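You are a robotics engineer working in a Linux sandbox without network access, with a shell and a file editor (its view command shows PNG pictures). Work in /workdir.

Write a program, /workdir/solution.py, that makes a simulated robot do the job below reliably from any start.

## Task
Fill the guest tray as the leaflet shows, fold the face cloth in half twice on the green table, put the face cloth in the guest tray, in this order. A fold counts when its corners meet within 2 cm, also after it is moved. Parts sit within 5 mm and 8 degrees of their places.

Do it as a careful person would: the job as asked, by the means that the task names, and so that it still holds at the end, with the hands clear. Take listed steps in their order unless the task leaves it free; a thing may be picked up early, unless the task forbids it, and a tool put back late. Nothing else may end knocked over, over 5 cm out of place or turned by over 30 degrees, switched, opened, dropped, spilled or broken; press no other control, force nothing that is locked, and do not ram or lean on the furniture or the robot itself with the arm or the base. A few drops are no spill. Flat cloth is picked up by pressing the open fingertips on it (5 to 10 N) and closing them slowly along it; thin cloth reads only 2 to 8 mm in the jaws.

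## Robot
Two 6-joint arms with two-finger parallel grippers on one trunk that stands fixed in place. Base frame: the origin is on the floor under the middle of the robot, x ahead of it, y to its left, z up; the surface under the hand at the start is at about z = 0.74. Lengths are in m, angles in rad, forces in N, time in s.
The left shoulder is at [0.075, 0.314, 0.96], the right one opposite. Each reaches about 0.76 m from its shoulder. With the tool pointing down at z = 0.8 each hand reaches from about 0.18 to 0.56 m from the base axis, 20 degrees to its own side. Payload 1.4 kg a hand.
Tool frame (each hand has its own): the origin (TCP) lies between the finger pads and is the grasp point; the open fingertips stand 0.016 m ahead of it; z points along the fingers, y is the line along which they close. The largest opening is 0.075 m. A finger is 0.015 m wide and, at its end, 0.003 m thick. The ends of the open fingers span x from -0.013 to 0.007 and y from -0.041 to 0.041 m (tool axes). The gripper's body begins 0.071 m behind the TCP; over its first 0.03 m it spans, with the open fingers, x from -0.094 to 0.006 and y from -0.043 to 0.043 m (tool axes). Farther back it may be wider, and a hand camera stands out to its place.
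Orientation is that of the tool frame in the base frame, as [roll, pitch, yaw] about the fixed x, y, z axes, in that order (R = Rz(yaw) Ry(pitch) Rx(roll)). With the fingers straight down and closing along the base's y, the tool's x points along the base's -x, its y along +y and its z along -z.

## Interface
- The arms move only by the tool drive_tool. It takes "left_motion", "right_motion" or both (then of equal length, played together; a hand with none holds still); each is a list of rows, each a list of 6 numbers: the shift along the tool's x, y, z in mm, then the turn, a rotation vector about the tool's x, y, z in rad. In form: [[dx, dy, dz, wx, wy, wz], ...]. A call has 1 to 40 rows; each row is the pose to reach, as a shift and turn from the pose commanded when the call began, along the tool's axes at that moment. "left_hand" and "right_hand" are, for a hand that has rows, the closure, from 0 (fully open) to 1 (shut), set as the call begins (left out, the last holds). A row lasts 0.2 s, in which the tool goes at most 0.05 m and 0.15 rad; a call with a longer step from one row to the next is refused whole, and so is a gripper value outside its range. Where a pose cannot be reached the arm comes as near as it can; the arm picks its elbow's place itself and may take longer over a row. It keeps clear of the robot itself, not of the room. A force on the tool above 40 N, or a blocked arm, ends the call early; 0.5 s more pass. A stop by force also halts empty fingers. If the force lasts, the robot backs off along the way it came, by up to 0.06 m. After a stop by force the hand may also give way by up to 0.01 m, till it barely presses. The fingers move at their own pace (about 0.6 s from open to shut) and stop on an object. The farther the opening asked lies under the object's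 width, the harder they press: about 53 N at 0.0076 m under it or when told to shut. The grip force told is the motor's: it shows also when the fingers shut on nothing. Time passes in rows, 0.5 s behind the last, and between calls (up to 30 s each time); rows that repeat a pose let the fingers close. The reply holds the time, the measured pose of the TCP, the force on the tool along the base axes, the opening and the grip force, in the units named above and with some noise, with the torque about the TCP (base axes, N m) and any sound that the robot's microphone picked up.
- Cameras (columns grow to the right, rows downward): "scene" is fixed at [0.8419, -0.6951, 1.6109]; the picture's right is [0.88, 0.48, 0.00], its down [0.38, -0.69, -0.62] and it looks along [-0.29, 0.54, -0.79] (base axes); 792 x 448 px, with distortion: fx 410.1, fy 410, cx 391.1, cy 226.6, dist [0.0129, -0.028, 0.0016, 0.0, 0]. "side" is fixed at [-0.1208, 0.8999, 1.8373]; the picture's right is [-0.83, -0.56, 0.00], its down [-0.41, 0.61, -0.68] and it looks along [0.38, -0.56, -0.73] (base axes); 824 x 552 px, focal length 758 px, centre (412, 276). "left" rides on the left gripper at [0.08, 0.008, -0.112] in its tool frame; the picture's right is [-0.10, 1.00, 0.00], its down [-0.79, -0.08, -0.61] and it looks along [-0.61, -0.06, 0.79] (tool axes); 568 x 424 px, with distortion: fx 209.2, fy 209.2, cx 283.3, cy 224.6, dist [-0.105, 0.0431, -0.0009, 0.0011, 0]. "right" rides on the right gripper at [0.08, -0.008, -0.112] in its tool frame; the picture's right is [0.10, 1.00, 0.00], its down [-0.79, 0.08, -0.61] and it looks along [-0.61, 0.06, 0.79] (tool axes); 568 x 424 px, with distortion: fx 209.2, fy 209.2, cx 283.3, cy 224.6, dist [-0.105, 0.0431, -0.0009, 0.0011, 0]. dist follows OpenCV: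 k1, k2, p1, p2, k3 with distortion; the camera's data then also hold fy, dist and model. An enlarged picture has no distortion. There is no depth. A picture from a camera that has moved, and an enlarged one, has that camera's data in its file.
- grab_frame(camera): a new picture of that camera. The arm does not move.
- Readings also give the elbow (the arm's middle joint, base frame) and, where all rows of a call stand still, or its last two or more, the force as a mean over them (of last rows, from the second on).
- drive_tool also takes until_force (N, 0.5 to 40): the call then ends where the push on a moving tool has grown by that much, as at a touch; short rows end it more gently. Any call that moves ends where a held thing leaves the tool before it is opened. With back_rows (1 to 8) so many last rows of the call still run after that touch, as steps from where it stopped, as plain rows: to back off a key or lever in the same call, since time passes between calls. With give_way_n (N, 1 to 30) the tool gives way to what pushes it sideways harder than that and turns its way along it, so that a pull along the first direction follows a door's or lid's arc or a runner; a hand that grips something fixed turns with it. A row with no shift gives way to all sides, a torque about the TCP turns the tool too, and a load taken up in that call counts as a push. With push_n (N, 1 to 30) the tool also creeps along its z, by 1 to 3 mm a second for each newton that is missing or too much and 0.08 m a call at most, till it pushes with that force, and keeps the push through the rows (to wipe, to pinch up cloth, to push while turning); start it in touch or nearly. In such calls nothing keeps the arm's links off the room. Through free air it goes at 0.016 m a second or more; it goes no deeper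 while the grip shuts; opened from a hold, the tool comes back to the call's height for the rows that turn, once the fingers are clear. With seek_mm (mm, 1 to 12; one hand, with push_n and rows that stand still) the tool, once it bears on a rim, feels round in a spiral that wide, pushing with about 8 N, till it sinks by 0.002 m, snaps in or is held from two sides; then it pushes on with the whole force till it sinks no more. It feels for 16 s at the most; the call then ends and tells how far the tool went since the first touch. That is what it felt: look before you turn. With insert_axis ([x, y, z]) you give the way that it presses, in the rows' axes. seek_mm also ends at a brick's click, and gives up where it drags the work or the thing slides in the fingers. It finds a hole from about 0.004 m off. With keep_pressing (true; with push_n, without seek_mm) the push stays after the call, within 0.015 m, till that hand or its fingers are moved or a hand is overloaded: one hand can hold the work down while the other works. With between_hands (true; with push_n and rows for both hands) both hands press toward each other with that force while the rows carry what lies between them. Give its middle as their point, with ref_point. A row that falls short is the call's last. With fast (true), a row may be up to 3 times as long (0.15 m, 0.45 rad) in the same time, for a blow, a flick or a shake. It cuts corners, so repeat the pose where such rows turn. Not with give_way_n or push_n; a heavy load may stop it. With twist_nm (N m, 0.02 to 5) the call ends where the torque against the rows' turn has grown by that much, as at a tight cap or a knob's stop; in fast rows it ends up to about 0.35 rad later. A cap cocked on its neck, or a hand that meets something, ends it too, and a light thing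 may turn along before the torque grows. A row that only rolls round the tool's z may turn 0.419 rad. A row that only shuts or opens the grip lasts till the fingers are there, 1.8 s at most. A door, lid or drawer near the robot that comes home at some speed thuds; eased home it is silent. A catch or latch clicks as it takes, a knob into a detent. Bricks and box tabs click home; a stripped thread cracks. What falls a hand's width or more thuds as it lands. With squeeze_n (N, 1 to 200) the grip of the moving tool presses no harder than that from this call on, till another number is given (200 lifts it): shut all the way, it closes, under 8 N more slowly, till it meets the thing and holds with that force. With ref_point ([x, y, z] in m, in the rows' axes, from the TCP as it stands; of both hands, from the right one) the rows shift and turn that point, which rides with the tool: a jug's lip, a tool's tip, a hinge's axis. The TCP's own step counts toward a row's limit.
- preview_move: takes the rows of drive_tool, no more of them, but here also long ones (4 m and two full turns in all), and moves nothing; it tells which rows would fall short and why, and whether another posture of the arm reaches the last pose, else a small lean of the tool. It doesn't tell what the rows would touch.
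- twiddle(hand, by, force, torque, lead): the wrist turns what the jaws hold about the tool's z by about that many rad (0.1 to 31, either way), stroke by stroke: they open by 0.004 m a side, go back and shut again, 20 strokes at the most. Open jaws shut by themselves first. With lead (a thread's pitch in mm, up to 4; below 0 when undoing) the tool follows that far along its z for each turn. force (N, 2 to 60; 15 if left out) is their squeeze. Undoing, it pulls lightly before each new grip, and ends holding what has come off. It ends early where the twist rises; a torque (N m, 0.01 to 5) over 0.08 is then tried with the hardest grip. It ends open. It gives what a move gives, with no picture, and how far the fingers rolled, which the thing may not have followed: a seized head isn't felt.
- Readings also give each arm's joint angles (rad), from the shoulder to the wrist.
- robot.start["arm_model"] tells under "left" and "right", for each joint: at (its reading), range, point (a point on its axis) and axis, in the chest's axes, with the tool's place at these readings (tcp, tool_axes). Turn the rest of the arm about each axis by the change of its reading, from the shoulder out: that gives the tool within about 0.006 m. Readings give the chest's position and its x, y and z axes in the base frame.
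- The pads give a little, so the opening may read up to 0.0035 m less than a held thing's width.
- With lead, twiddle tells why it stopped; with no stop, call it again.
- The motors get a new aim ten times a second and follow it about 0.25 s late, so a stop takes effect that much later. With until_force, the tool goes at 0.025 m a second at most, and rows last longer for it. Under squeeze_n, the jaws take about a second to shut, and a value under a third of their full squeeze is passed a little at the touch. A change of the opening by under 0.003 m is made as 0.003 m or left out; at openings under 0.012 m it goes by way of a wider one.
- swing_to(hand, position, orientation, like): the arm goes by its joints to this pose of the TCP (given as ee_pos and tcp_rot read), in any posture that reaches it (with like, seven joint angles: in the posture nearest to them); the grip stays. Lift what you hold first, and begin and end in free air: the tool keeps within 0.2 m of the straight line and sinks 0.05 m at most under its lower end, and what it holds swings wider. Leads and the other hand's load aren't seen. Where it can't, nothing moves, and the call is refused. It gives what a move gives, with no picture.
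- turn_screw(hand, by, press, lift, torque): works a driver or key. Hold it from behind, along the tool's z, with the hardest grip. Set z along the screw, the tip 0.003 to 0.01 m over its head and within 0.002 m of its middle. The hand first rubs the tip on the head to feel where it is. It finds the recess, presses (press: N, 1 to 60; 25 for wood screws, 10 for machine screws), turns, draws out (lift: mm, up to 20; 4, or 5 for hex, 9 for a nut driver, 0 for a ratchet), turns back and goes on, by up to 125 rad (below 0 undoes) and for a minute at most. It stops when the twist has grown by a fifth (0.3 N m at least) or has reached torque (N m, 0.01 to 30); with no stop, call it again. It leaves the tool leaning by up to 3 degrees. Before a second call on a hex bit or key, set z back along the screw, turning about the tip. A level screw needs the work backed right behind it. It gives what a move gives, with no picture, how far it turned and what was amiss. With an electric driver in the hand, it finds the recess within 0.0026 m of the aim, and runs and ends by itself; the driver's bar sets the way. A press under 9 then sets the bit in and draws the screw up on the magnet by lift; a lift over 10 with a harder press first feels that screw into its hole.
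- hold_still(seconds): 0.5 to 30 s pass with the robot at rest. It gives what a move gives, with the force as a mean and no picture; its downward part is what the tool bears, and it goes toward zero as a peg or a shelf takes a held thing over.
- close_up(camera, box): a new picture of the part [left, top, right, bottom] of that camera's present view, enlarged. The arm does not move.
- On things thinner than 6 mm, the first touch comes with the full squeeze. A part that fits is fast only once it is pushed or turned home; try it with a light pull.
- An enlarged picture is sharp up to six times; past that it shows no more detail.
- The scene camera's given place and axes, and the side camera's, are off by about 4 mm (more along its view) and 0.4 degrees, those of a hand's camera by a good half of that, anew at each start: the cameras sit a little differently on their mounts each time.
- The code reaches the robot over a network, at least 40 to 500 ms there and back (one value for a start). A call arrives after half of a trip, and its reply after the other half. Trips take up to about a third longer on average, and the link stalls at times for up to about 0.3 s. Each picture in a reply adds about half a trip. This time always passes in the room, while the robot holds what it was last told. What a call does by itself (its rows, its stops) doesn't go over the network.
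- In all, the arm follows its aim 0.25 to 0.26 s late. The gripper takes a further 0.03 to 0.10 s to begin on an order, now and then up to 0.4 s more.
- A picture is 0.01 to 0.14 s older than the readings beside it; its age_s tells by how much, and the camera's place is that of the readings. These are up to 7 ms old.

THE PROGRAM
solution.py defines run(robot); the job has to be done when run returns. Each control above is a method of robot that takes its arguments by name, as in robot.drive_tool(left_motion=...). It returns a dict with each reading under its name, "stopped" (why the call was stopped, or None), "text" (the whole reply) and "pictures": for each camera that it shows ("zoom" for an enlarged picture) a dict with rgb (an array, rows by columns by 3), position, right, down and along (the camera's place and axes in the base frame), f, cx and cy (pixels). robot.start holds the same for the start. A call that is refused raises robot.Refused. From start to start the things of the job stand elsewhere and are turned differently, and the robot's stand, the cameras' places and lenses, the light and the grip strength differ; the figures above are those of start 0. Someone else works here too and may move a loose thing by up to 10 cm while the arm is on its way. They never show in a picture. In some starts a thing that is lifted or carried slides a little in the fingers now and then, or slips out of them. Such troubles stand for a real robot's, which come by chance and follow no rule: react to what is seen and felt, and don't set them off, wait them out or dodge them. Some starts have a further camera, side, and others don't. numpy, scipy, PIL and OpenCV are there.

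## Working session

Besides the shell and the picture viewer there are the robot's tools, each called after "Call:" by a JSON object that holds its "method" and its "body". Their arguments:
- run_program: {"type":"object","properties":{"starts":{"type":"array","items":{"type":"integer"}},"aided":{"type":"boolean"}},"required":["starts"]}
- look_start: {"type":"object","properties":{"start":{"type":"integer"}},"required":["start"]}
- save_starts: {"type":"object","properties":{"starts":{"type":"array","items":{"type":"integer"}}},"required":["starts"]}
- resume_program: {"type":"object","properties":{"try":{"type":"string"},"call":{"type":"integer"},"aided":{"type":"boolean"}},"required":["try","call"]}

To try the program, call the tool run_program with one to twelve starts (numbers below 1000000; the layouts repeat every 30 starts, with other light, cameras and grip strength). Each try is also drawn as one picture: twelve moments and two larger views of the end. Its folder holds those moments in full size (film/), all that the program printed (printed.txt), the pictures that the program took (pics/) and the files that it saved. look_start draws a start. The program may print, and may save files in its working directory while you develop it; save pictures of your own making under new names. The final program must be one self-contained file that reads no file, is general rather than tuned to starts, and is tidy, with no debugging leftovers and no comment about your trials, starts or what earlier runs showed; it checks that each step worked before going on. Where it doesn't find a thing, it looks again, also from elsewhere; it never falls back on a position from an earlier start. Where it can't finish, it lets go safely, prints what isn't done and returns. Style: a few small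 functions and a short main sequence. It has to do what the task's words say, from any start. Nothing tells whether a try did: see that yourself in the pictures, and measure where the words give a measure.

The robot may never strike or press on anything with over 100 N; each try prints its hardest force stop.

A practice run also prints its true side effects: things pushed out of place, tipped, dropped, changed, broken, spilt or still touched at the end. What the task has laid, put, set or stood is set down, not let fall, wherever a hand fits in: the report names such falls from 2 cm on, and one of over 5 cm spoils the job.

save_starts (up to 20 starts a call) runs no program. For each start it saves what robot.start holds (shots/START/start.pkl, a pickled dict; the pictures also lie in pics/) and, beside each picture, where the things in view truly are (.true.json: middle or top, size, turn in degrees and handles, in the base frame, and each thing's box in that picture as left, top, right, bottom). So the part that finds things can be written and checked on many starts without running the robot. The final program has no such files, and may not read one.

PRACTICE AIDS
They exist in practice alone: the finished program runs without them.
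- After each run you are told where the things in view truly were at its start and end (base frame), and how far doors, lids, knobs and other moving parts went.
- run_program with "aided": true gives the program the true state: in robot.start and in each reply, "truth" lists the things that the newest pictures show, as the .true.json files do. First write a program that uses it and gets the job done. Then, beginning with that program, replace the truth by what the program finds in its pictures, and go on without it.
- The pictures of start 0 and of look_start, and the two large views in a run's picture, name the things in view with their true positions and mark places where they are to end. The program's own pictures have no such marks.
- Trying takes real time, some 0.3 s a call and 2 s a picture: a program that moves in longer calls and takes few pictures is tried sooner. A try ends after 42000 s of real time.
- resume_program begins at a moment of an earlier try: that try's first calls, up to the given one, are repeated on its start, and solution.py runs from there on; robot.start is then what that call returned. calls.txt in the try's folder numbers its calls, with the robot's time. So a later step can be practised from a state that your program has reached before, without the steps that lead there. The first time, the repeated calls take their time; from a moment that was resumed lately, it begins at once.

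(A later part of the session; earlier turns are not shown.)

```bash
cd /workdir && cat src/scene.py src/parts.py
```

```text
# ----------------------------------------------------------------- the scene

STANDING = [np.eye(3)]
LEANING = [spin(at_level(way, 0.0)) for angle in (0.15, 0.3) for way in ring(angle, 10)]
LYING = [turn(2, angle) @ turn(1, np.pi / 2) for angle in np.radians(np.arange(0, 360, 20))]


def leeway_to_turn(axes, angle):
    """How freely a part may turn about each axis as it is fitted standing, leaning or lying."""
    return (0.003, 0.003, 1e-4) if axes[2, 2] > 0.999 else (angle, angle, 1e-4) if axes[2, 2] > 0.7 else (0.003, 0.003, angle)


class Heap:
    """The space that the crumpled cloth may fill: what looks like cloth from somewhere and bare from nowhere."""

    def __init__(self, cells, shots):
        self.cells = cells[self.filled(cells, shots) > 0.5]
        self.tree = cKDTree(np.r_[self.cells, [[0, 0, 0]]])

    @staticmethod
    def filled(cells, shots):
        cloth = bare = 0
        for shot in shots:
            c, seen = shot.colours(shot.project(cells)), shot.sees(cells)
            cloth = cloth + seen * is_cloth(c) * ramp(c[:, 2], -1.8, -1.4) / min(len(shots), 2)
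            bare = np.maximum(bare, seen * (1 - is_cloth(c)) * ramp(c[:, 1], 0.15, 0.05) * np.maximum(is_table(c), ramp(c[:, 0], 0.2, 0.3)))
        return np.minimum(cloth, 1) - 2 * bare

    def clearance(self, points):
        """Distance to the cloth, which may be brushed."""
        gap = np.minimum(self.tree.query(points, distance_upper_bound=0.06)[0], 0.06) - 0.006
        return np.maximum(gap, 0.009 + 0.3 * gap)


class Scene:
    """Where everything is."""

    def __init__(self, rig, table, tray, leaflet):
        self.rig, self.table, self.tray, self.leaflet = rig, table, tray, leaflet
        self.parts, self.heap, self.outline = make_parts(), None, None
        self.cloth_at_tray = False

    def spots(self, step, inset=0.0):
        """A grid on the table around the leaflet."""
        spots = self.table.world(at_level(block(inset - self.table.size / 2, self.table.size / 2 - inset, step), 0))
        return spots[self.leaflet.clearance(spots) > inset]

    def clearances(self, points, but=None):
        """Distances from points to each thing on the table."""
        return [points[..., 2] - TABLE_Z, self.tray.clearance(points), self.leaflet.clearance(points) - 0.012,
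                *[part.clearance(points) - 0.003 for part in self.parts if part.frame and part is not but],
                *([self.heap.clearance(points)] if self.heap and self.heap is not but else [])]

    def room(self, arm, q, gap=None, but=None, neighbour=None):
        """What is free around the links, the fingers, the gripper's body and the load, thing by thing."""
        solids = arm.solids(q, gap)
        groups = [np.concatenate(solids[a:b]) for a, b in ((1, 3), (3, 9), (9, 13))]
        if arm.load:
            but = arm.load
            origin, axes = carried(arm.pose(q), arm.hold)
            groups.append(but.corners[::4] @ axes.T + origin)
        points, firsts = np.concatenate(groups), np.cumsum([0] + [len(group) for group in groups[:-1]])
        gaps = np.minimum.reduceat(self.clearances(points, but) + [self.rig.clearance(arm, points, neighbour)], firsts, 1)
        gaps[-1, 2] = min(gaps[-1, 2], arm.leeway(q) + 0.007)
        return gaps - [0.008, 0.001, 0.007, 0.0][:len(groups)]

    def seat(self, part):
        """Where a part's foot belongs, and how deep it lies under the rim around it."""
        if part.name == "soap":
            return self.parts[0].world([0, 0, 0.006]), 0.016
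        return self.tray.world([*self.tray.pockets[part.name][:2], self.tray.floor]), self.tray.deck - self.tray.floor

    def resting(self, part, spots, axes):
        """The origins of a part that stands or lies with its middle over these spots of the table or the tray."""
        ground = self.tray.covers(spots) * np.where(self.tray.local(spots)[..., 1] > 0.048, Tray.deck, Tray.floor)
        middle = ground + (part.height / 2 if axes[2, 2] > 0.7 else part.radius)
        return at_level(spots, TABLE_Z + middle) - axes[:, 2] * part.height / 2

    def locate(self, part, shots, postures):
        """Find a loose part where it was or else anywhere in one of the postures; tells whether it is seen."""
        def evidence(pose):
            part.put(*pose, (0.008, 0.008, 0.0005, *leeway_to_turn(pose[1], 0.2)))
            share = fit_part(part, shots, 0.005)
            origin, axes = part.pose()
            return share + likeness(part, shots, origin[None], axes[:, 2])[0], (origin, axes)
        before = part.frame and part.pose()
        best = evidence(before) if before else (0, None)
        if best[0] < 1.2:
            spots, found = self.spots(0.006), []
            for other in self.parts:
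                spots = spots[other.clearance(at_level(spots, TABLE_Z + 0.02)) > 0] if other.stowed else spots
            for axes in postures:
                origins = self.resting(part, spots, axes)
                found += [(score, (origin, axes)) for origin, score in peaks(origins, likeness(part, shots, origins, axes[:, 2]), 4, 0.015)]
            if part.name == "balm":
                for axes in LEANING:
                    origin = self.seat(part)[0] + 0.009 * (UP - axes[:, 2])
                    found.append((likeness(part, shots, origin[None], axes[:, 2])[0], (origin, axes)))
            best = max([best] + [evidence(pose) for score, pose in sorted(found, key=first)[-14:] if score > 0.2], key=first)
        pose = best[1] if best[0] > 1.05 else before
        log("locate", part.name, best[0], pose and pose[0], pose and pose[1][:, 2], true_things().get(part.name, {}).get("centre"))
        part.frame = None
        if pose:
            part.put(*pose)
        return best[0] > 1.05

    def follow_tray(self, shots, place=None):
        """Fit the tray, with what is in it, where it was or at a new place; tells whether it is there."""
        stowed = [part for part in self.parts if part.stowed]
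        places = [self.tray.local(part.pose()[0]) for part in stowed]
        reach = max((0.015 if place else 0.008) * shot.scale(self.tray.pose()[0]) for shot in shots)
        errors, best = [shot.error for shot in shots if shot.arm], (-1, None)
        for shift in at_level([[0, 0], *ring(0.012, 6)], 0.0):
            if best[0] < 0.6:
                tray = Tray(shift + (place or self.tray.place.value), [part.name for part in stowed])
                best = max(best, (refine(shots, [tray], [tray.place] + errors, np.geomspace(max(reach, 4), 3, 3)), tray), key=first)
        tray = best[1]
        share = refine(shots, [tray], [tray.place] + errors, (2.5,))
        log("tray", share, tray.place.value)
        if share > 0.42:
            self.tray = tray
            for part, place in zip(stowed, places):
                part.put(tray.world(place), part.pose()[1])
        return share > 0.42

    def find_tray_again(self, shots):
        """Look for a tray that was moved, in one shot after the other."""
        turns = self.tray.place.value[2] + np.radians(np.arange(-87, 88, 3))
        return self.follow_tray(shots) or any(
            self.follow_tray(shots, find_oblong(some, is_wood, Tray.size, TABLE_Z + 0.015, turns))
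            for some in [shots] + [[shot] for shot in shots])

    def loose(self):
        return [part for part in self.parts if not part.stowed and all(arm.load is not part for arm in self.rig.arms)]

    def update(self, shots, postures):
        """Take in new shots; gives the loose parts that they don't show."""
        cells = (self.spots(0.01)[:, None] + np.outer(np.arange(0.004, 0.07, 0.01), UP)).reshape(-1, 3)
        self.heap = Heap(cells, shots)
        return [part for part in self.loose() if not self.locate(part, shots, postures)]

    def overview(self):
        return self.rig.look(None, self.table.world(block((-0.35, -0.45, 0), (0.25, 0.45, 0.06), 1)))


def carried(tool, hold):
    """A held part's pose, from the tool's pose and the tool's pose in the part's frame."""
    axes = tool[1] @ hold[1].T
    return tool[0] - axes @ hold[0], axes


# -------------------------------------------------------------- free movement

DRAWN_IN = np.array([0.0, 0.0, 1.3, 1.4, 0.0, 0.0])
DETOURS = sorted(itertools.product((0, 0.1, 0.25, 0.5, 1), repeat=2), key=sum)


def joint_path(knots, step):
    return [q for a, b in zip(knots, knots[1:]) for q in np.linspace(a, b, 2 + int(np.abs(b - a).max() / step))[1:]]


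def route(scene, arm, goal, gap=None):
    """The postures on the most direct way to the goal that keeps clear of everything."""
    def room(postures):
        return min(scene.room(arm, q, gap, neighbour=neighbour).min() for q in postures)
    other = scene.rig.other(arm)
    neighbour = other.bulk(other.goal)
    enough = min(0.02, room([arm.goal, goal]) - 0.002)
    ways = []
    for shares in DETOURS:
        knots = [arm.goal, *[q + share * (DRAWN_IN - q) * [0, 1, 1, 1, 0, 0] for q, share in zip((arm.goal, goal), shares)], goal]
        ways.append((room(joint_path(knots, 0.05)), knots))
        if ways[-1][0] >= enough:
            break
    least, knots = max(ways, key=first)
    if least < min(enough - 0.006, 0.003):
        raise Trouble("there is no free way")
    return knots


def travel(scene, arm, goal, gap=None):
    """Bring an arm to rest at a posture."""
    if goal is None:
        raise Trouble("a pose is out of reach")
    if np.abs(goal - arm.goal).max() > 1e-6:
        knots = route(scene, arm, goal, gap)
        path = joint_path(knots, 0.1)
        behind = [q for q in [arm.goal] + path if np.abs(q - goal).max() > 1e-6]
        ending = [goal + share * (behind[-1] - goal) for share in (0.3, 0.06, 0, 0)]
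        scene.rig.play({arm: behind[1:] + ending}, gap and {arm: gap})


def make_way(scene, worker=None):
    """Park the arms, first the one that can get away."""
    arms = [arm for arm in scene.rig.arms if arm is not worker]
    with contextlib.suppress(Trouble):
        travel(scene, arms[-1], arms[-1].parked)
    for arm in arms:
        travel(scene, arm, arm.parked)


def look_round(scene, places=(0, 2, 7)):
    """Shots from some of each hand's lookouts and from the scene camera."""
    shots = []
    make_way(scene)
    for arm in scene.rig.arms:
        for place in places:
            travel(scene, arm, lookout(arm, *LOOKOUTS[place]))
            shots.append(scene.rig.look(arm))
        travel(scene, arm, arm.parked)
    return [scene.overview()] + shots


# ----------------------------------------------------------------- the parts

def is_grey(c):
    return band(c[..., 0], 0.02, 0.055, 0.22, 0.29) * band(c[..., 1] - 0.17 * c[..., 2], 0.0, 0.06, 0.42, 0.55)


def is_white(c):
    glare = band(c[..., 0], -0.08, -0.04, 0.2, 0.25) * band(c[..., 1], 0.08, 0.13, 0.33, 0.4) * ramp(c[..., 2], 0.18, 0.25)
    return np.maximum(is_grey(c) * ramp(c[..., 2], -1.2, -0.7) * ramp(c[..., 1], 0.38, 0.3), glare)


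def is_black(c):
    return is_grey(c) * ramp(c[..., 2], 0.4, -0.2) * ramp(c[..., 1], 0.38, 0.3)


def is_pale(c):
    return band(c[..., 0], 0.01, 0.05, 0.22, 0.3) * band(c[..., 1], -0.28, -0.18, 0.3, 0.38) * ramp(c[..., 2], -1.4, -0.9)


def is_yellow(c):
    return (ramp(c[..., 0] + 0.4 * np.maximum(c[..., 2], 0), 0.03, 0.1) * ramp(c[..., 0], 0.4, 0.32)
            * ramp(c[..., 1] + 1.1 * c[..., 0], 0, -0.06) * ramp(c[..., 1] - 0.17 * np.maximum(c[..., 2], 0), -0.17, -0.27))


def is_orange(c):
    glare = np.clip(c[..., 2] + 0.2, 0, 0.5)
    return band(c[..., 0] + 0.3 * glare, 0.29, 0.37, 0.75, 0.9) * ramp(c[..., 1] + 1.1 * c[..., 0], 0.03, -0.08)


def is_blue(c):
    return ramp(c[..., 0], 0.05, -0.05) * ramp(c[..., 1] - c[..., 0], 0.12, 0.27)


def is_red(c):
    return ramp(c[..., 0], 0.5, 0.65) * ramp(c[..., 1], -0.02, 0.1) * ramp(c[..., 0] - c[..., 1], 0.1, 0.25)


class Part:
    """A round part. Its outline and its sharp circles are (radius, height) in mm; its origin is its foot."""

    def __init__(self, name, profile, circles, foot, head, border, grip, bite):
        self.name, self.foot, self.head = name, foot, head
        self.border, self.grip, self.bite = border / 1000, grip / 1000, bite / 1000
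        self.radius, self.height = np.max(profile, 0) / 1000
        self.corners = np.concatenate([at_level(ring(r), z) for r, z in profile]) / 1000
        self.circles = [along_loop(at_level(ring(r), z) / 1000, 0.002) for r, z in circles]
        self.frame, self.stowed = None, False

    def put(self, origin, axes, spread=(0.01, 0.01, 0.0005, 0.003, 0.003, 1e-4), sunk=0.0):
        self.frame, self.place, self.sunk = (np.array(origin), axes), Unknown(np.zeros(6), spread), sunk

    def pose(self):
        origin, axes = self.frame
        turned = spin(self.place.value[3:]) @ axes
        return origin + self.place.value[:3] + (axes - turned)[:, 2] * self.grip, turned

    world, local = Slab.world, Slab.local

    def stands(self):
        return self.pose()[1][2, 2] > 0.7

    def middle(self):
        return self.world([0, 0, self.height / 2])

    def paint(self, heights, colours):
        """How well colours suit the part at these heights."""
        return np.where(heights > self.border, self.head(colours), self.foot(colours))

    def outlines(self, eye):
        def fringe(inner, outer):
            return (0.36 + 0.64 * self.paint(points[:, 2:], inner)) * (1 - 0.6 * self.paint(points[:, 2:], outer))

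        def crease(inner, outer):
            return np.maximum(self.head(inner) * ramp(inner[..., 2] - outer[..., 2], 0.02, 0.12),
                              self.foot(outer) - self.foot(inner))
        points, tangents = silhouette(np.maximum(self.corners, [-1, -1, self.sunk]), eye, 0.002)
        lines = [(points, tangents, fringe)]
        for p, t in self.circles:
            facing = np.sum(unit(eye - p)[:, :2] * unit(p[:, :2]), 1) > 0.1
            lines.append((p[facing], t[facing] * np.sign(eye[2] - p[0, 2]), crease))
        return lines

    def clearance(self, points):
        p = self.local(points)
        return box_distance(np.stack([np.hypot(p[..., 0], p[..., 1]), p[..., 2]], -1), (-1, 0), (self.radius, self.height))


def make_parts():
    """The parts in the leaflet's order."""
    return [Part("dish", [(26.5, 0), (28, 1.5), (28, 22)], [(28, 22)], is_pale, is_white, 15, 16, 6),
            Part("soap", [(18.5, 0), (21.5, 3), (21.5, 25), (18.5, 28)], [(21.5, 25)], is_yellow, is_yellow, 14, 19, 6),
            Part("pot", [(18.5, 0), (20, 1.5), (20, 29), (19.5, 41), (18.5, 42)], [(19.5, 30)], is_blue, is_black, 30, 26, 9),
            Part("candle", [(16, 0), (17.5, 1.5), (17.5, 42), (15.5, 44)], [(17.5, 42)], is_orange, is_orange, 22, 28, 10),
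            Part("balm", [(7, 0), (8, 1), (8, 65), (7, 66)], [(8, 46)], is_pale, is_red, 46, 36, 14)]


def likeness(part, shots, origins, axis):
    """How much the shots look like the part at each origin: its colours inside its outline, and not around it."""
    probes = np.r_[ring(0.8 * part.radius, 8), ring(1.15 * part.radius + 0.004, 8)[:5]]
    total, weight = 0, 0.3
    for shot in shots:
        sight, clear = (origins - shot.position)[:, None], shot.sees(origins + part.height * axis)
        aside = unit(np.cross(sight, axis))
        beyond = np.cross(aside, axis) * np.sign(sight @ axis)[..., None]
        for paint, height, way, share in ((part.head, 0.95, 1, 0.7), (part.foot, 0.05, -1, 0.3)):
            pixels = shot.project(origins[:, None] + height * part.height * axis
                                  + probes[:, :1] * aside + way * probes[:, 1:] * beyond)
            values, seen = sample(shot.painted(paint), pixels), shot.open(pixels).all(1) & clear
            total = total + share * seen * (values[:, :8].mean(1) - values[:, 8:].mean(1))
            weight = weight + share * seen
    return total / weight


def fit_part(part, shots, reach):
    """Fit a part to its outline, setting out from all round its pose; gives the best share of it that a shot shows."""
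    shots = [shot for shot in shots if shot.sees(part.world(part.corners)).mean() > 0.4]
    shots = sorted(shots, key=lambda shot: -shot.scale(part.middle()))[:3]
    starts = 0.7 * part.place.spread * block_diag([[0, 0], *ring(1, 6)], [[1], [-1]], at_level(ring(1, 6), 0))
    starts = [start for start in starts if not 0 < np.linalg.norm(start * np.repeat([1, part.grip], 3)) < reach / 2]
    best = 0, part.place.value
    for start in starts if shots else []:
        part.place.value = start
        widest = max(reach * shots[0].scale(part.middle()), 3)
        refine(shots, [part], [part.place], np.geomspace(widest, 2.5, 2 + int(np.log2(widest / 2.5))))
        best = max(best, (max(refine([shot], [part], [], (2,)) for shot in shots), part.place.value), key=first)
        if best[0] > 0.82:
            break
    share, part.place.value = best
    return share


def measure(part, shot, pose, doubt, sunk=0.0):
    """Fit a part close to a pose, or farther off and leaning if that fits much better; gives the share found."""
    best = -1, None
    for spread in (np.array([1, 1, 1, 15, 15, 0.01]) * doubt, (0.006, 0.006, 0.009, 0.35, 0.35, 1e-4)):
        if best[0] < 0.75:
            part.put(*pose, spread, sunk)
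            share = fit_part(part, [shot], 0.004)
            if share > best[0] + 0.1:
                best = share, part.place
    share, part.place = best
    return share


def peaks(points, scores, count, apart):
    """The best scoring points, each some way from the others."""
    scores = scores.copy()
    for _ in range(count):
        best = scores.argmax()
        yield points[best], scores[best]
        scores[np.linalg.norm(points - points[best], axis=1) < apart] = -np.inf
```

```bash
cd /workdir && cat src/stow.py
```

```text
# ----------------------------------------------------------- filling the tray

HOVER, SQUEEZE = 0.06, 14
LEANS = (0.05, -0.1, 0.2, -0.25, 0.35, 0.5, -0.45, 0.62, 0.72, 0.8, 0.86, 0.92)


def lifted(pose, height):
    return pose[0] + height * UP, pose[1]


def hold_at(part, lean):
    """The tool's pose in the part's frame for a grip with this lean."""
    axes, height = hand_axes(0, lean), min(part.grip + 0.07 * (lean - 0.9) * (0.9 < lean < 1.1), part.height - 0.005)
    return height * UP - axes @ [-0.002, 0, TIP - (part.bite if part.stands() else 0.45 * part.radius)], axes


def lean_of(hold):
    return np.arctan2(hold[1][0, 2], -hold[1][2, 2])


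def jaws(part, spare):
    return min(2 * (part.radius + spare), OPENING)


def ease(arm, pose, margin=0.03):
    """How comfortably an arm reaches a pose and the air above it (0 at best), or None."""
    postures = [arm.solve(*lifted(pose, height), margin) for height in (-0.005, HOVER)]
    if any(q is None for q in postures):
        return None
    spare = np.minimum(postures - arm.limits[:, 0], arm.limits[:, 1] - postures).min(0)
    return -np.sum(ramp(spare, np.array([0.2, 0.2, 0.6, 0.2, 0.3, 0.3]), 0) ** 2) - 0.02 * postures[0][5] ** 2


def crowding(scene, arm, pose, part, gap, leeway=0.0):
    """How close a hand comes to other things on its way down to a pose; infinite if it meets them."""
    room = np.min([scene.room(arm, arm.solve(*lifted(pose, height)), gap, part)[:, :3] for height in (0.006, 0.03, HOVER)], 0)
    room[0, 2] -= 0.006
    return np.sum(ramp(room, 0.015, 0) ** 2) if room.min() > -leeway else np.inf


def best_approach(scene, arm, part, hold, origin, gap, posture=np.eye(3)):
    """The rating and the tool's pose of the best heading for a hold on a part at origin."""
    turns = [posture @ turn(2, angle) for angle in np.radians(np.arange(0, 360, 10))]
    poses = [(origin + axes @ hold[0], axes @ hold[1]) for axes in turns]
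    rated = sorted([(e, pose) for pose in poses if (e := ease(arm, pose)) is not None], key=first, reverse=True)
    best = -np.inf, None
    for rating, pose in rated:
        if rating > best[0]:
            best = max(best, (rating - crowding(scene, arm, pose, part, gap), pose), key=first)
    return best


def release_point(scene, part):
    """The lowest that a part's foot goes into its seat with the fingertips still over the rim."""
    seat, depth = scene.seat(part)
    return seat + max(depth + 0.009 - part.grip, 0) * UP


def seating(scene, arm, part, hold):
    """The best approach to the part's seat, for a hand that is upright enough to see into it and leaves the foot free."""
    if not -0.35 < lean_of(hold) < 0.6 or tips(hold)[2] < 0.55 * (part.grip - part.bite):
        return -np.inf, None
    return best_approach(scene, arm, part, hold, release_point(scene, part), jaws(part, 0.005))


def seatings(scene, part):
    """The rating of each arm and lean that can seat the part."""
    ratings = {(arm, lean): seating(scene, arm, part, hold_at(part, lean))[0] - 4 * (lean - 0.05) ** 2
               for arm in scene.rig.arms for lean in LEANS}
    return {key: rating for key, rating in ratings.items() if rating > -np.inf}


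def plan_pick(scene, part):
    """The arm and the tool's pose to pick a part, if possible so that it can go straight to its seat."""
    onward = seatings(scene, part)
    by_relay = max(onward.values(), default=0) - 1.0
    options = []
    leans = LEANS + (-0.62, -0.75) + ((0.98, 1.04) if part.stands() else (1.57, -1.57, 1.9))
    for arm, lean in itertools.product(scene.rig.arms, leans):
        rating, pose = best_approach(scene, arm, part, hold_at(part, lean), part.pose()[0], jaws(part, 0.009), part.pose()[1])
        options.append((rating - lean ** 2 + max(onward.get((arm, lean), by_relay), by_relay), arm, pose))
    rating, arm, pose = max(options, key=first)
    log("pick", part.name, arm.side, rating, by_relay)
    return arm, pose


def plan_relay(scene, arm, part):
    """The tool's pose to stand a held part where it can be taken anew for its seat, or to lay it so that it can be righted."""
    onward, postures, extent = seatings(scene, part), STANDING, part.radius
    if abs(lean_of(arm.hold)) > 1.15:
        onward, postures, extent = {(arm, 0.92): 0, (arm, -0.75): 0}, LYING[5:14:2], part.height / 2
    taker, gap = max(onward, key=onward.get)[0] if onward else scene.rig.right, jaws(part, 0.009)
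    spots = scene.spots(0.02, 0.04)
    free = np.min(scene.clearances(spots + 0.01 * UP, part)[1:], 0) - extent
    free[scene.tray.covers(spots)] = 0
    inset = np.min(Table.size / 2 - np.abs(scene.table.local(spots)[:, :2]), 1)
    merit = -3 * ramp(free, 0.05, 0) ** 2 - 100 * (free < 0.015) - 3 * ramp(inset, 0.11, 0.03) ** 2
    for reacher in (arm, taker):
        merit -= ((np.linalg.norm((spots - reacher.base)[:, :2], axis=1) - 0.38) / 0.15) ** 4
    options = []
    for (spot, score), axes in itertools.product(peaks(spots, merit, 10, 0.04), postures):
        origin = scene.resting(part, spot, axes)
        rating, pose = best_approach(scene, arm, part, arm.hold, origin, gap, axes)
        if pose and score > -100:
            ways = [best_approach(scene, a, part, hold_at(part, lean), origin, gap, axes)[0] + onward[a, lean]
                    for a, lean in onward if a is taker]
            options.append((rating + max(ways + [-20]) + 0.5 * score, pose))
    if not options:
        raise Trouble(f"there is no room to put down the {part.name}")
    log("relay", max(options, key=first)[0], max(options, key=first)[1][0])
    return max(options, key=first)[1]


def hold_of(part, tool):
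    """The tool's pose in the frame of a part that its jaws have centred."""
    origin, axes = part.pose()
    pinched, axis = (part.world(part.grip * UP) - tool[0]) @ tool[1] * [1, 0, 1], unit(axes[:, 2] @ tool[1] * [1, 0, 1])
    frame = np.array([np.cross([0, 1, 0], axis), [0, 1, 0], axis])
    return frame @ (part.grip * axis - pinched), frame


def holding(arm):
    """Whether the jaws still stand at the width of their load."""
    if arm.load and not -0.006 < arm.gap - 2 * arm.load.radius < 0.004:
        arm.load = None
    return arm.load is not None


def close_look(scene, arm, *points):
    return scene.rig.look(arm, np.concatenate([point + block([-0.04] * 3, [0.04] * 3, 1) for point in points]))


def sight_part(part, shot):
    """Measure a loose part in a close shot, setting out from all round where it should be; gives the share found."""
    (origin, axes), best = part.pose(), (-1, None)
    for shift in [np.zeros(3), 0.007 * UP, *at_level(ring(0.011, 6), 0.0), -0.007 * UP]:
        if best[0] < 0.8:
            part.put(origin + shift, axes, (0.01, 0.01, 0.005, *leeway_to_turn(axes, 0.1)))
            best = max(best, (fit_part(part, [shot], 0.005), part.pose()), key=first)
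    part.put(*best[1])
    return best[0]


def pick(scene, arm, part, pose):
    """Look at a part from just above it, grip it and lift it."""
    rig, gap, planned = scene.rig, jaws(part, 0.009), part.world(part.grip * UP)
    travel(scene, arm, arm.solve(*lifted(pose, HOVER)), gap)
    shot = close_look(scene, arm, *(part.middle() + at_level(ring(0.012, 6), 0.0)))
    share = sight_part(part, shot)
    pose = pose[0] + part.world(part.grip * UP) - planned, pose[1]
    log("close", part.name, share, (part.world(part.grip * UP) - planned) * 1000, "true", dev_true(part))
    if share < 0.55:
        part.frame = None
        scene.locate(part, [shot], STANDING + LYING)
        raise Trouble(f"the {part.name} is not as it was")
    if ease(arm, pose, 0) is None or crowding(scene, arm, lifted(pose, 0.003), part, gap, 0.002) == np.inf:
        raise Trouble(f"there is no room at the {part.name}")
    rig.follow({arm: [lifted(pose, 0.6 * HOVER), lifted(pose, 0.006), lifted(pose, 0.002), pose, pose]}, 0.07)
    rig.settle(arm, pose[0], 0.0025, weights=(1, 1, 1 if part.stands() else 0.25))
    rig.grip({arm: 0.0}, SQUEEZE, 6)
    arm.load, arm.hold = part, hold_of(part, arm.pose())
    log("gripped", arm.gap, arm.hold[0])
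    if holding(arm):
        rig.follow({arm: [lifted(pose, 0.01), lifted(pose, HOVER)]}, 0.08)
    if not holding(arm):
        raise Trouble(f"the {part.name} is not in the fingers")


def tell_top_from_foot(scene, part):
    """Take that end of a lying part of one colour for its top which shows more detail: a stamp or a wick."""
    shots = list(shots_around(scene, part.middle(), leftwards(part.pose()[1][:, 2])))
    scene.locate(part, shots, LYING)
    (origin, axes), face = part.pose(), np.concatenate([ring(radius) for radius in np.linspace(0, 0.65 * part.radius, 15)])
    shots.sort(key=lambda shot: shot.position @ axes[:, 2])
    foot, top = [np.abs(sample(cv2.Laplacian(np.sqrt(shot.smooth), -1), shot.project(part.world(at_level(face, height))))).std()
                 for shot, height in ((shots[0], 0.0), (shots[-1], part.height))]
    log("ends", foot, top, axes[:, 2], [unit(shot.position - part.middle()) @ axes[:, 2] for shot in shots])
    if foot > top:
        part.put(origin + part.height * axes[:, 2], turn(2, np.pi) @ axes)


def inspect_load(arm, shot, doubt):
    """Measure how a part sits in the fingers."""
    part = arm.load
    share = measure(part, shot, carried(arm.pose(), arm.hold), doubt)
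    log("load", part.name, share, part.place.value * 1000, "true", dev_true(part))
    if share > 0.45:
        arm.hold = hold_of(part, arm.pose())
    else:
        part.put(*carried(arm.pose(), arm.hold))


def upright_at(arm, foot, tool=None):
    """The tool's pose that has the load upright with its foot at a point."""
    position, axes = tool or arm.pose()
    origin, frame = arm.load.pose()
    righting = spin(np.cross(frame[:, 2], UP))
    return foot + righting @ (position - origin), righting @ axes


def unhand(scene, arm, spare):
    part, arm.load = arm.load, None
    scene.rig.grip({arm: jaws(part, spare)})
    scene.rig.follow({arm: [lifted(arm.aim(), 0.01), lifted(arm.aim(), HOVER)]}, 0.07)


def put_down(scene, arm, pose):
    """Set the load on the table."""
    rig, part, (foot, axes) = scene.rig, arm.load, carried(pose, arm.hold)
    travel(scene, arm, arm.solve(*lifted(pose, HOVER)))
    inspect_load(arm, close_look(scene, arm, arm.pose()[0]), 0.002)
    if part.stands():
        pose = upright_at(arm, foot)
    rig.follow({arm: [lifted(pose, height) for height in (0.03, 0.008, 0.004, 0.001, -0.002, -0.003)]}, 0.07)
    log("stood", (arm.pose()[0] - pose[0]) * 1000)
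    part.put(foot, axes)
    unhand(scene, arm, 0.011)


def sight_seat(scene, arm, doubt):
    """Measure the load and its seat in one picture; the tool's pose that has the foot level with the seat's rim."""
    part = arm.load
    shot = close_look(scene, arm, arm.pose()[0], *(scene.seat(part)[0] + at_level(ring(0.035, 6), 0.0)))
    inspect_load(arm, shot, doubt)
    shot.hide(part.world(part.corners))
    before = shot.pose()
    if not scene.follow_tray([shot]):
        raise Trouble("the tray is not where it was")
    if part.name == "soap":
        log("dish", fit_part(scene.parts[0], [shot], 0.002), scene.parts[0].place.value * 1000)
    seat, depth = scene.seat(part)
    after = shot.pose()
    return upright_at(arm, before[0] + before[1] @ after[1].T @ (seat + depth * UP - after[0]))


def insert(scene, arm, pose):
    """Lower the load into its seat; where it catches on the rim, rub a squat part round, and else try a little aside."""
    rig, part = scene.rig, arm.load
    travel(scene, arm, arm.solve(*lifted(pose, HOVER)))
    rim = sight_seat(scene, arm, 0.002)
    if not seating(scene, arm, part, arm.hold)[1]:
        raise Trouble(f"the {part.name} is badly held")
    sink = scene.seat(part)[0][2] + scene.seat(part)[1] - release_point(scene, part)[2] + 0.002
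    enough = max(0.004, sink - 0.0065)
    for aside in at_level([[0, 0], [0, 0], *-ring(0.0014, 4)], 0.0):
        rig.follow({arm: [lifted(rim, height) for height in (0.02, 0.012, 0.008, 0.007, 0.007, 0.007)]}, 0.06)
        rim = sight_seat(scene, arm, 0.001)
        foot = rim[0] - rim[1] @ arm.pose()[1].T @ (arm.pose()[0] - part.pose()[0]) + aside
        rig.settle(arm, arm.pose()[0] + 0.9 * (foot - part.pose()[0]), 0.0006, (3, 4), (1, 1, 0))
        above, height = arm.aim(), arm.aim()[0][2] - rim[0][2]
        log("above", (arm.pose()[0] - rim[0]) * 1000, "true offset", dev_offset(scene, part))
        rig.follow({arm: [lifted(above, -height - sink)] * 2}, 0.015)
        log("sunk", (arm.pose()[0] - rim[0]) * 1000, "true offset", dev_offset(scene, part))
        if rim[0][2] - arm.pose()[0][2] < enough and part.height < 3 * part.radius:
            turns = np.linspace(0, 1, 30)
            circles = at_level(np.resize(ring(0.004, 10), (30, 2)) * (0.3 + 0.7 * turns[:, None]), -height - sink)
            rig.follow({arm: [(above[0] + offset, above[1]) for offset in [*circles, circles[0] * UP]]})
            log("rubbed", (arm.pose()[0] - rim[0]) * 1000, "true offset", dev_offset(scene, part))
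        if rim[0][2] - arm.pose()[0][2] > enough:
            part.put(scene.seat(part)[0], np.eye(3))
            return unhand(scene, arm, 0.005)
    raise Trouble(f"the {part.name} does not go into its place")


def is_seated(scene, arm, part):
    """Look whether a part sits level in its seat; if it does not seem to, look again from either side."""
    position, axes = arm.aim()
    pivot = scene.seat(part)[0]
    for angle, least in ((0, 0.5), (0.5, 0.6), (-0.5, 0.6)):
        q = arm.solve(pivot + turn(2, angle) @ (position - pivot), turn(2, angle) @ axes)
        if angle and (q is None or scene.room(arm, q).min() < 0.003):
            continue
        travel(scene, arm, q if angle else arm.goal)
        shot = close_look(scene, arm, *(part.middle() + at_level(ring(0.03, 6), 0.0)))
        scene.follow_tray([shot])
        seat, depth = scene.seat(part)
        share = measure(part, shot, (seat, np.eye(3)), 0.002, depth)
        log("seated", part.name, share, part.place.value * 1000, "true offset", dev_offset(scene, part))
        if share > least and np.linalg.norm(part.place.value[:3]) < 0.0048 and np.linalg.norm(part.place.value[3:]) < 0.11:
            return True
    return False


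def back_off(scene):
    """After a trouble: let empty fingers open, and raise the hands off the table."""
    scene.rig.rest()
    for arm in scene.rig.arms:
        low = TABLE_Z + 0.09 - arm.aim()[0][2]
        with contextlib.suppress(Trouble):
            if not holding(arm) and low > 0:
                scene.rig.grip({arm: arm.gap + 0.014})
        with contextlib.suppress(Trouble):
            if low > 0:
                scene.rig.follow({arm: [lifted(arm.aim(), low)]}, 0.07)


def take_stock(scene, shots):
    """Find the tray, the cloth and the loose parts; if need be from all lookouts, and also lying on their sides."""
    found, missing = scene.find_tray_again(shots), scene.update(shots, STANDING)
    if missing or not found:
        shots = look_round(scene, range(len(LOOKOUTS)))
        found, missing = scene.find_tray_again(shots), scene.update(shots, STANDING + LYING)
    log("stock", found, [part.name for part in missing])
    for part in missing:
        part.frame = None
    if not found:
        raise Trouble("the tray is not found")


def move_on(scene, part):
    """Take a part one step on: into its seat, or to where the hand for that can take it."""
    arm = next((arm for arm in scene.rig.arms if arm.load), None)
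    if not arm:
        if not part.frame:
            raise Trouble(f"the {part.name} is not found")
        if part.head is part.foot and not part.stands():
            tell_top_from_foot(scene, part)
        arm, pose = plan_pick(scene, part)
        if not pose:
            raise Trouble(f"the {part.name} is out of reach")
        make_way(scene, arm)
        pick(scene, arm, part, pose)
    pose = seating(scene, arm, part, arm.hold)[1]
    if not pose:
        return put_down(scene, arm, plan_relay(scene, arm, part))
    insert(scene, arm, pose)
    part.stowed = is_seated(scene, arm, part)
    if not part.stowed:
        raise Trouble(f"the {part.name} does not sit in its place")


def stow(scene, part):
    """Put a part in its place, looking round anew after each trouble."""
    for _ in range(10):
        try:
            move_on(scene, part)
        except Trouble as trouble:
            log("TROUBLE", trouble)
            print(f"Looking again: {trouble}.")
            back_off(scene)
            take_stock(scene, look_round(scene))
        if part.stowed:
            return
    raise Trouble(f"the {part.name} does not get to its place")


def fill_tray(scene):
    for part in scene.parts:
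        if not part.stowed:
            stow(scene, part)


def check_parts(scene):
    """Look once more at the parts in the tray, of which the dish goes with the soap; tells whether all are in place."""
    for part in scene.parts[1:]:
        ratings = seatings(scene, part)
        if part.stowed and ratings:
            arm, lean = max(ratings, key=ratings.get)
            make_way(scene, arm)
            travel(scene, arm, arm.solve(*lifted(seating(scene, arm, part, hold_at(part, lean))[1], HOVER)), OPENING)
            part.stowed = is_seated(scene, arm, part)
    return all(part.stowed for part in scene.parts)
```

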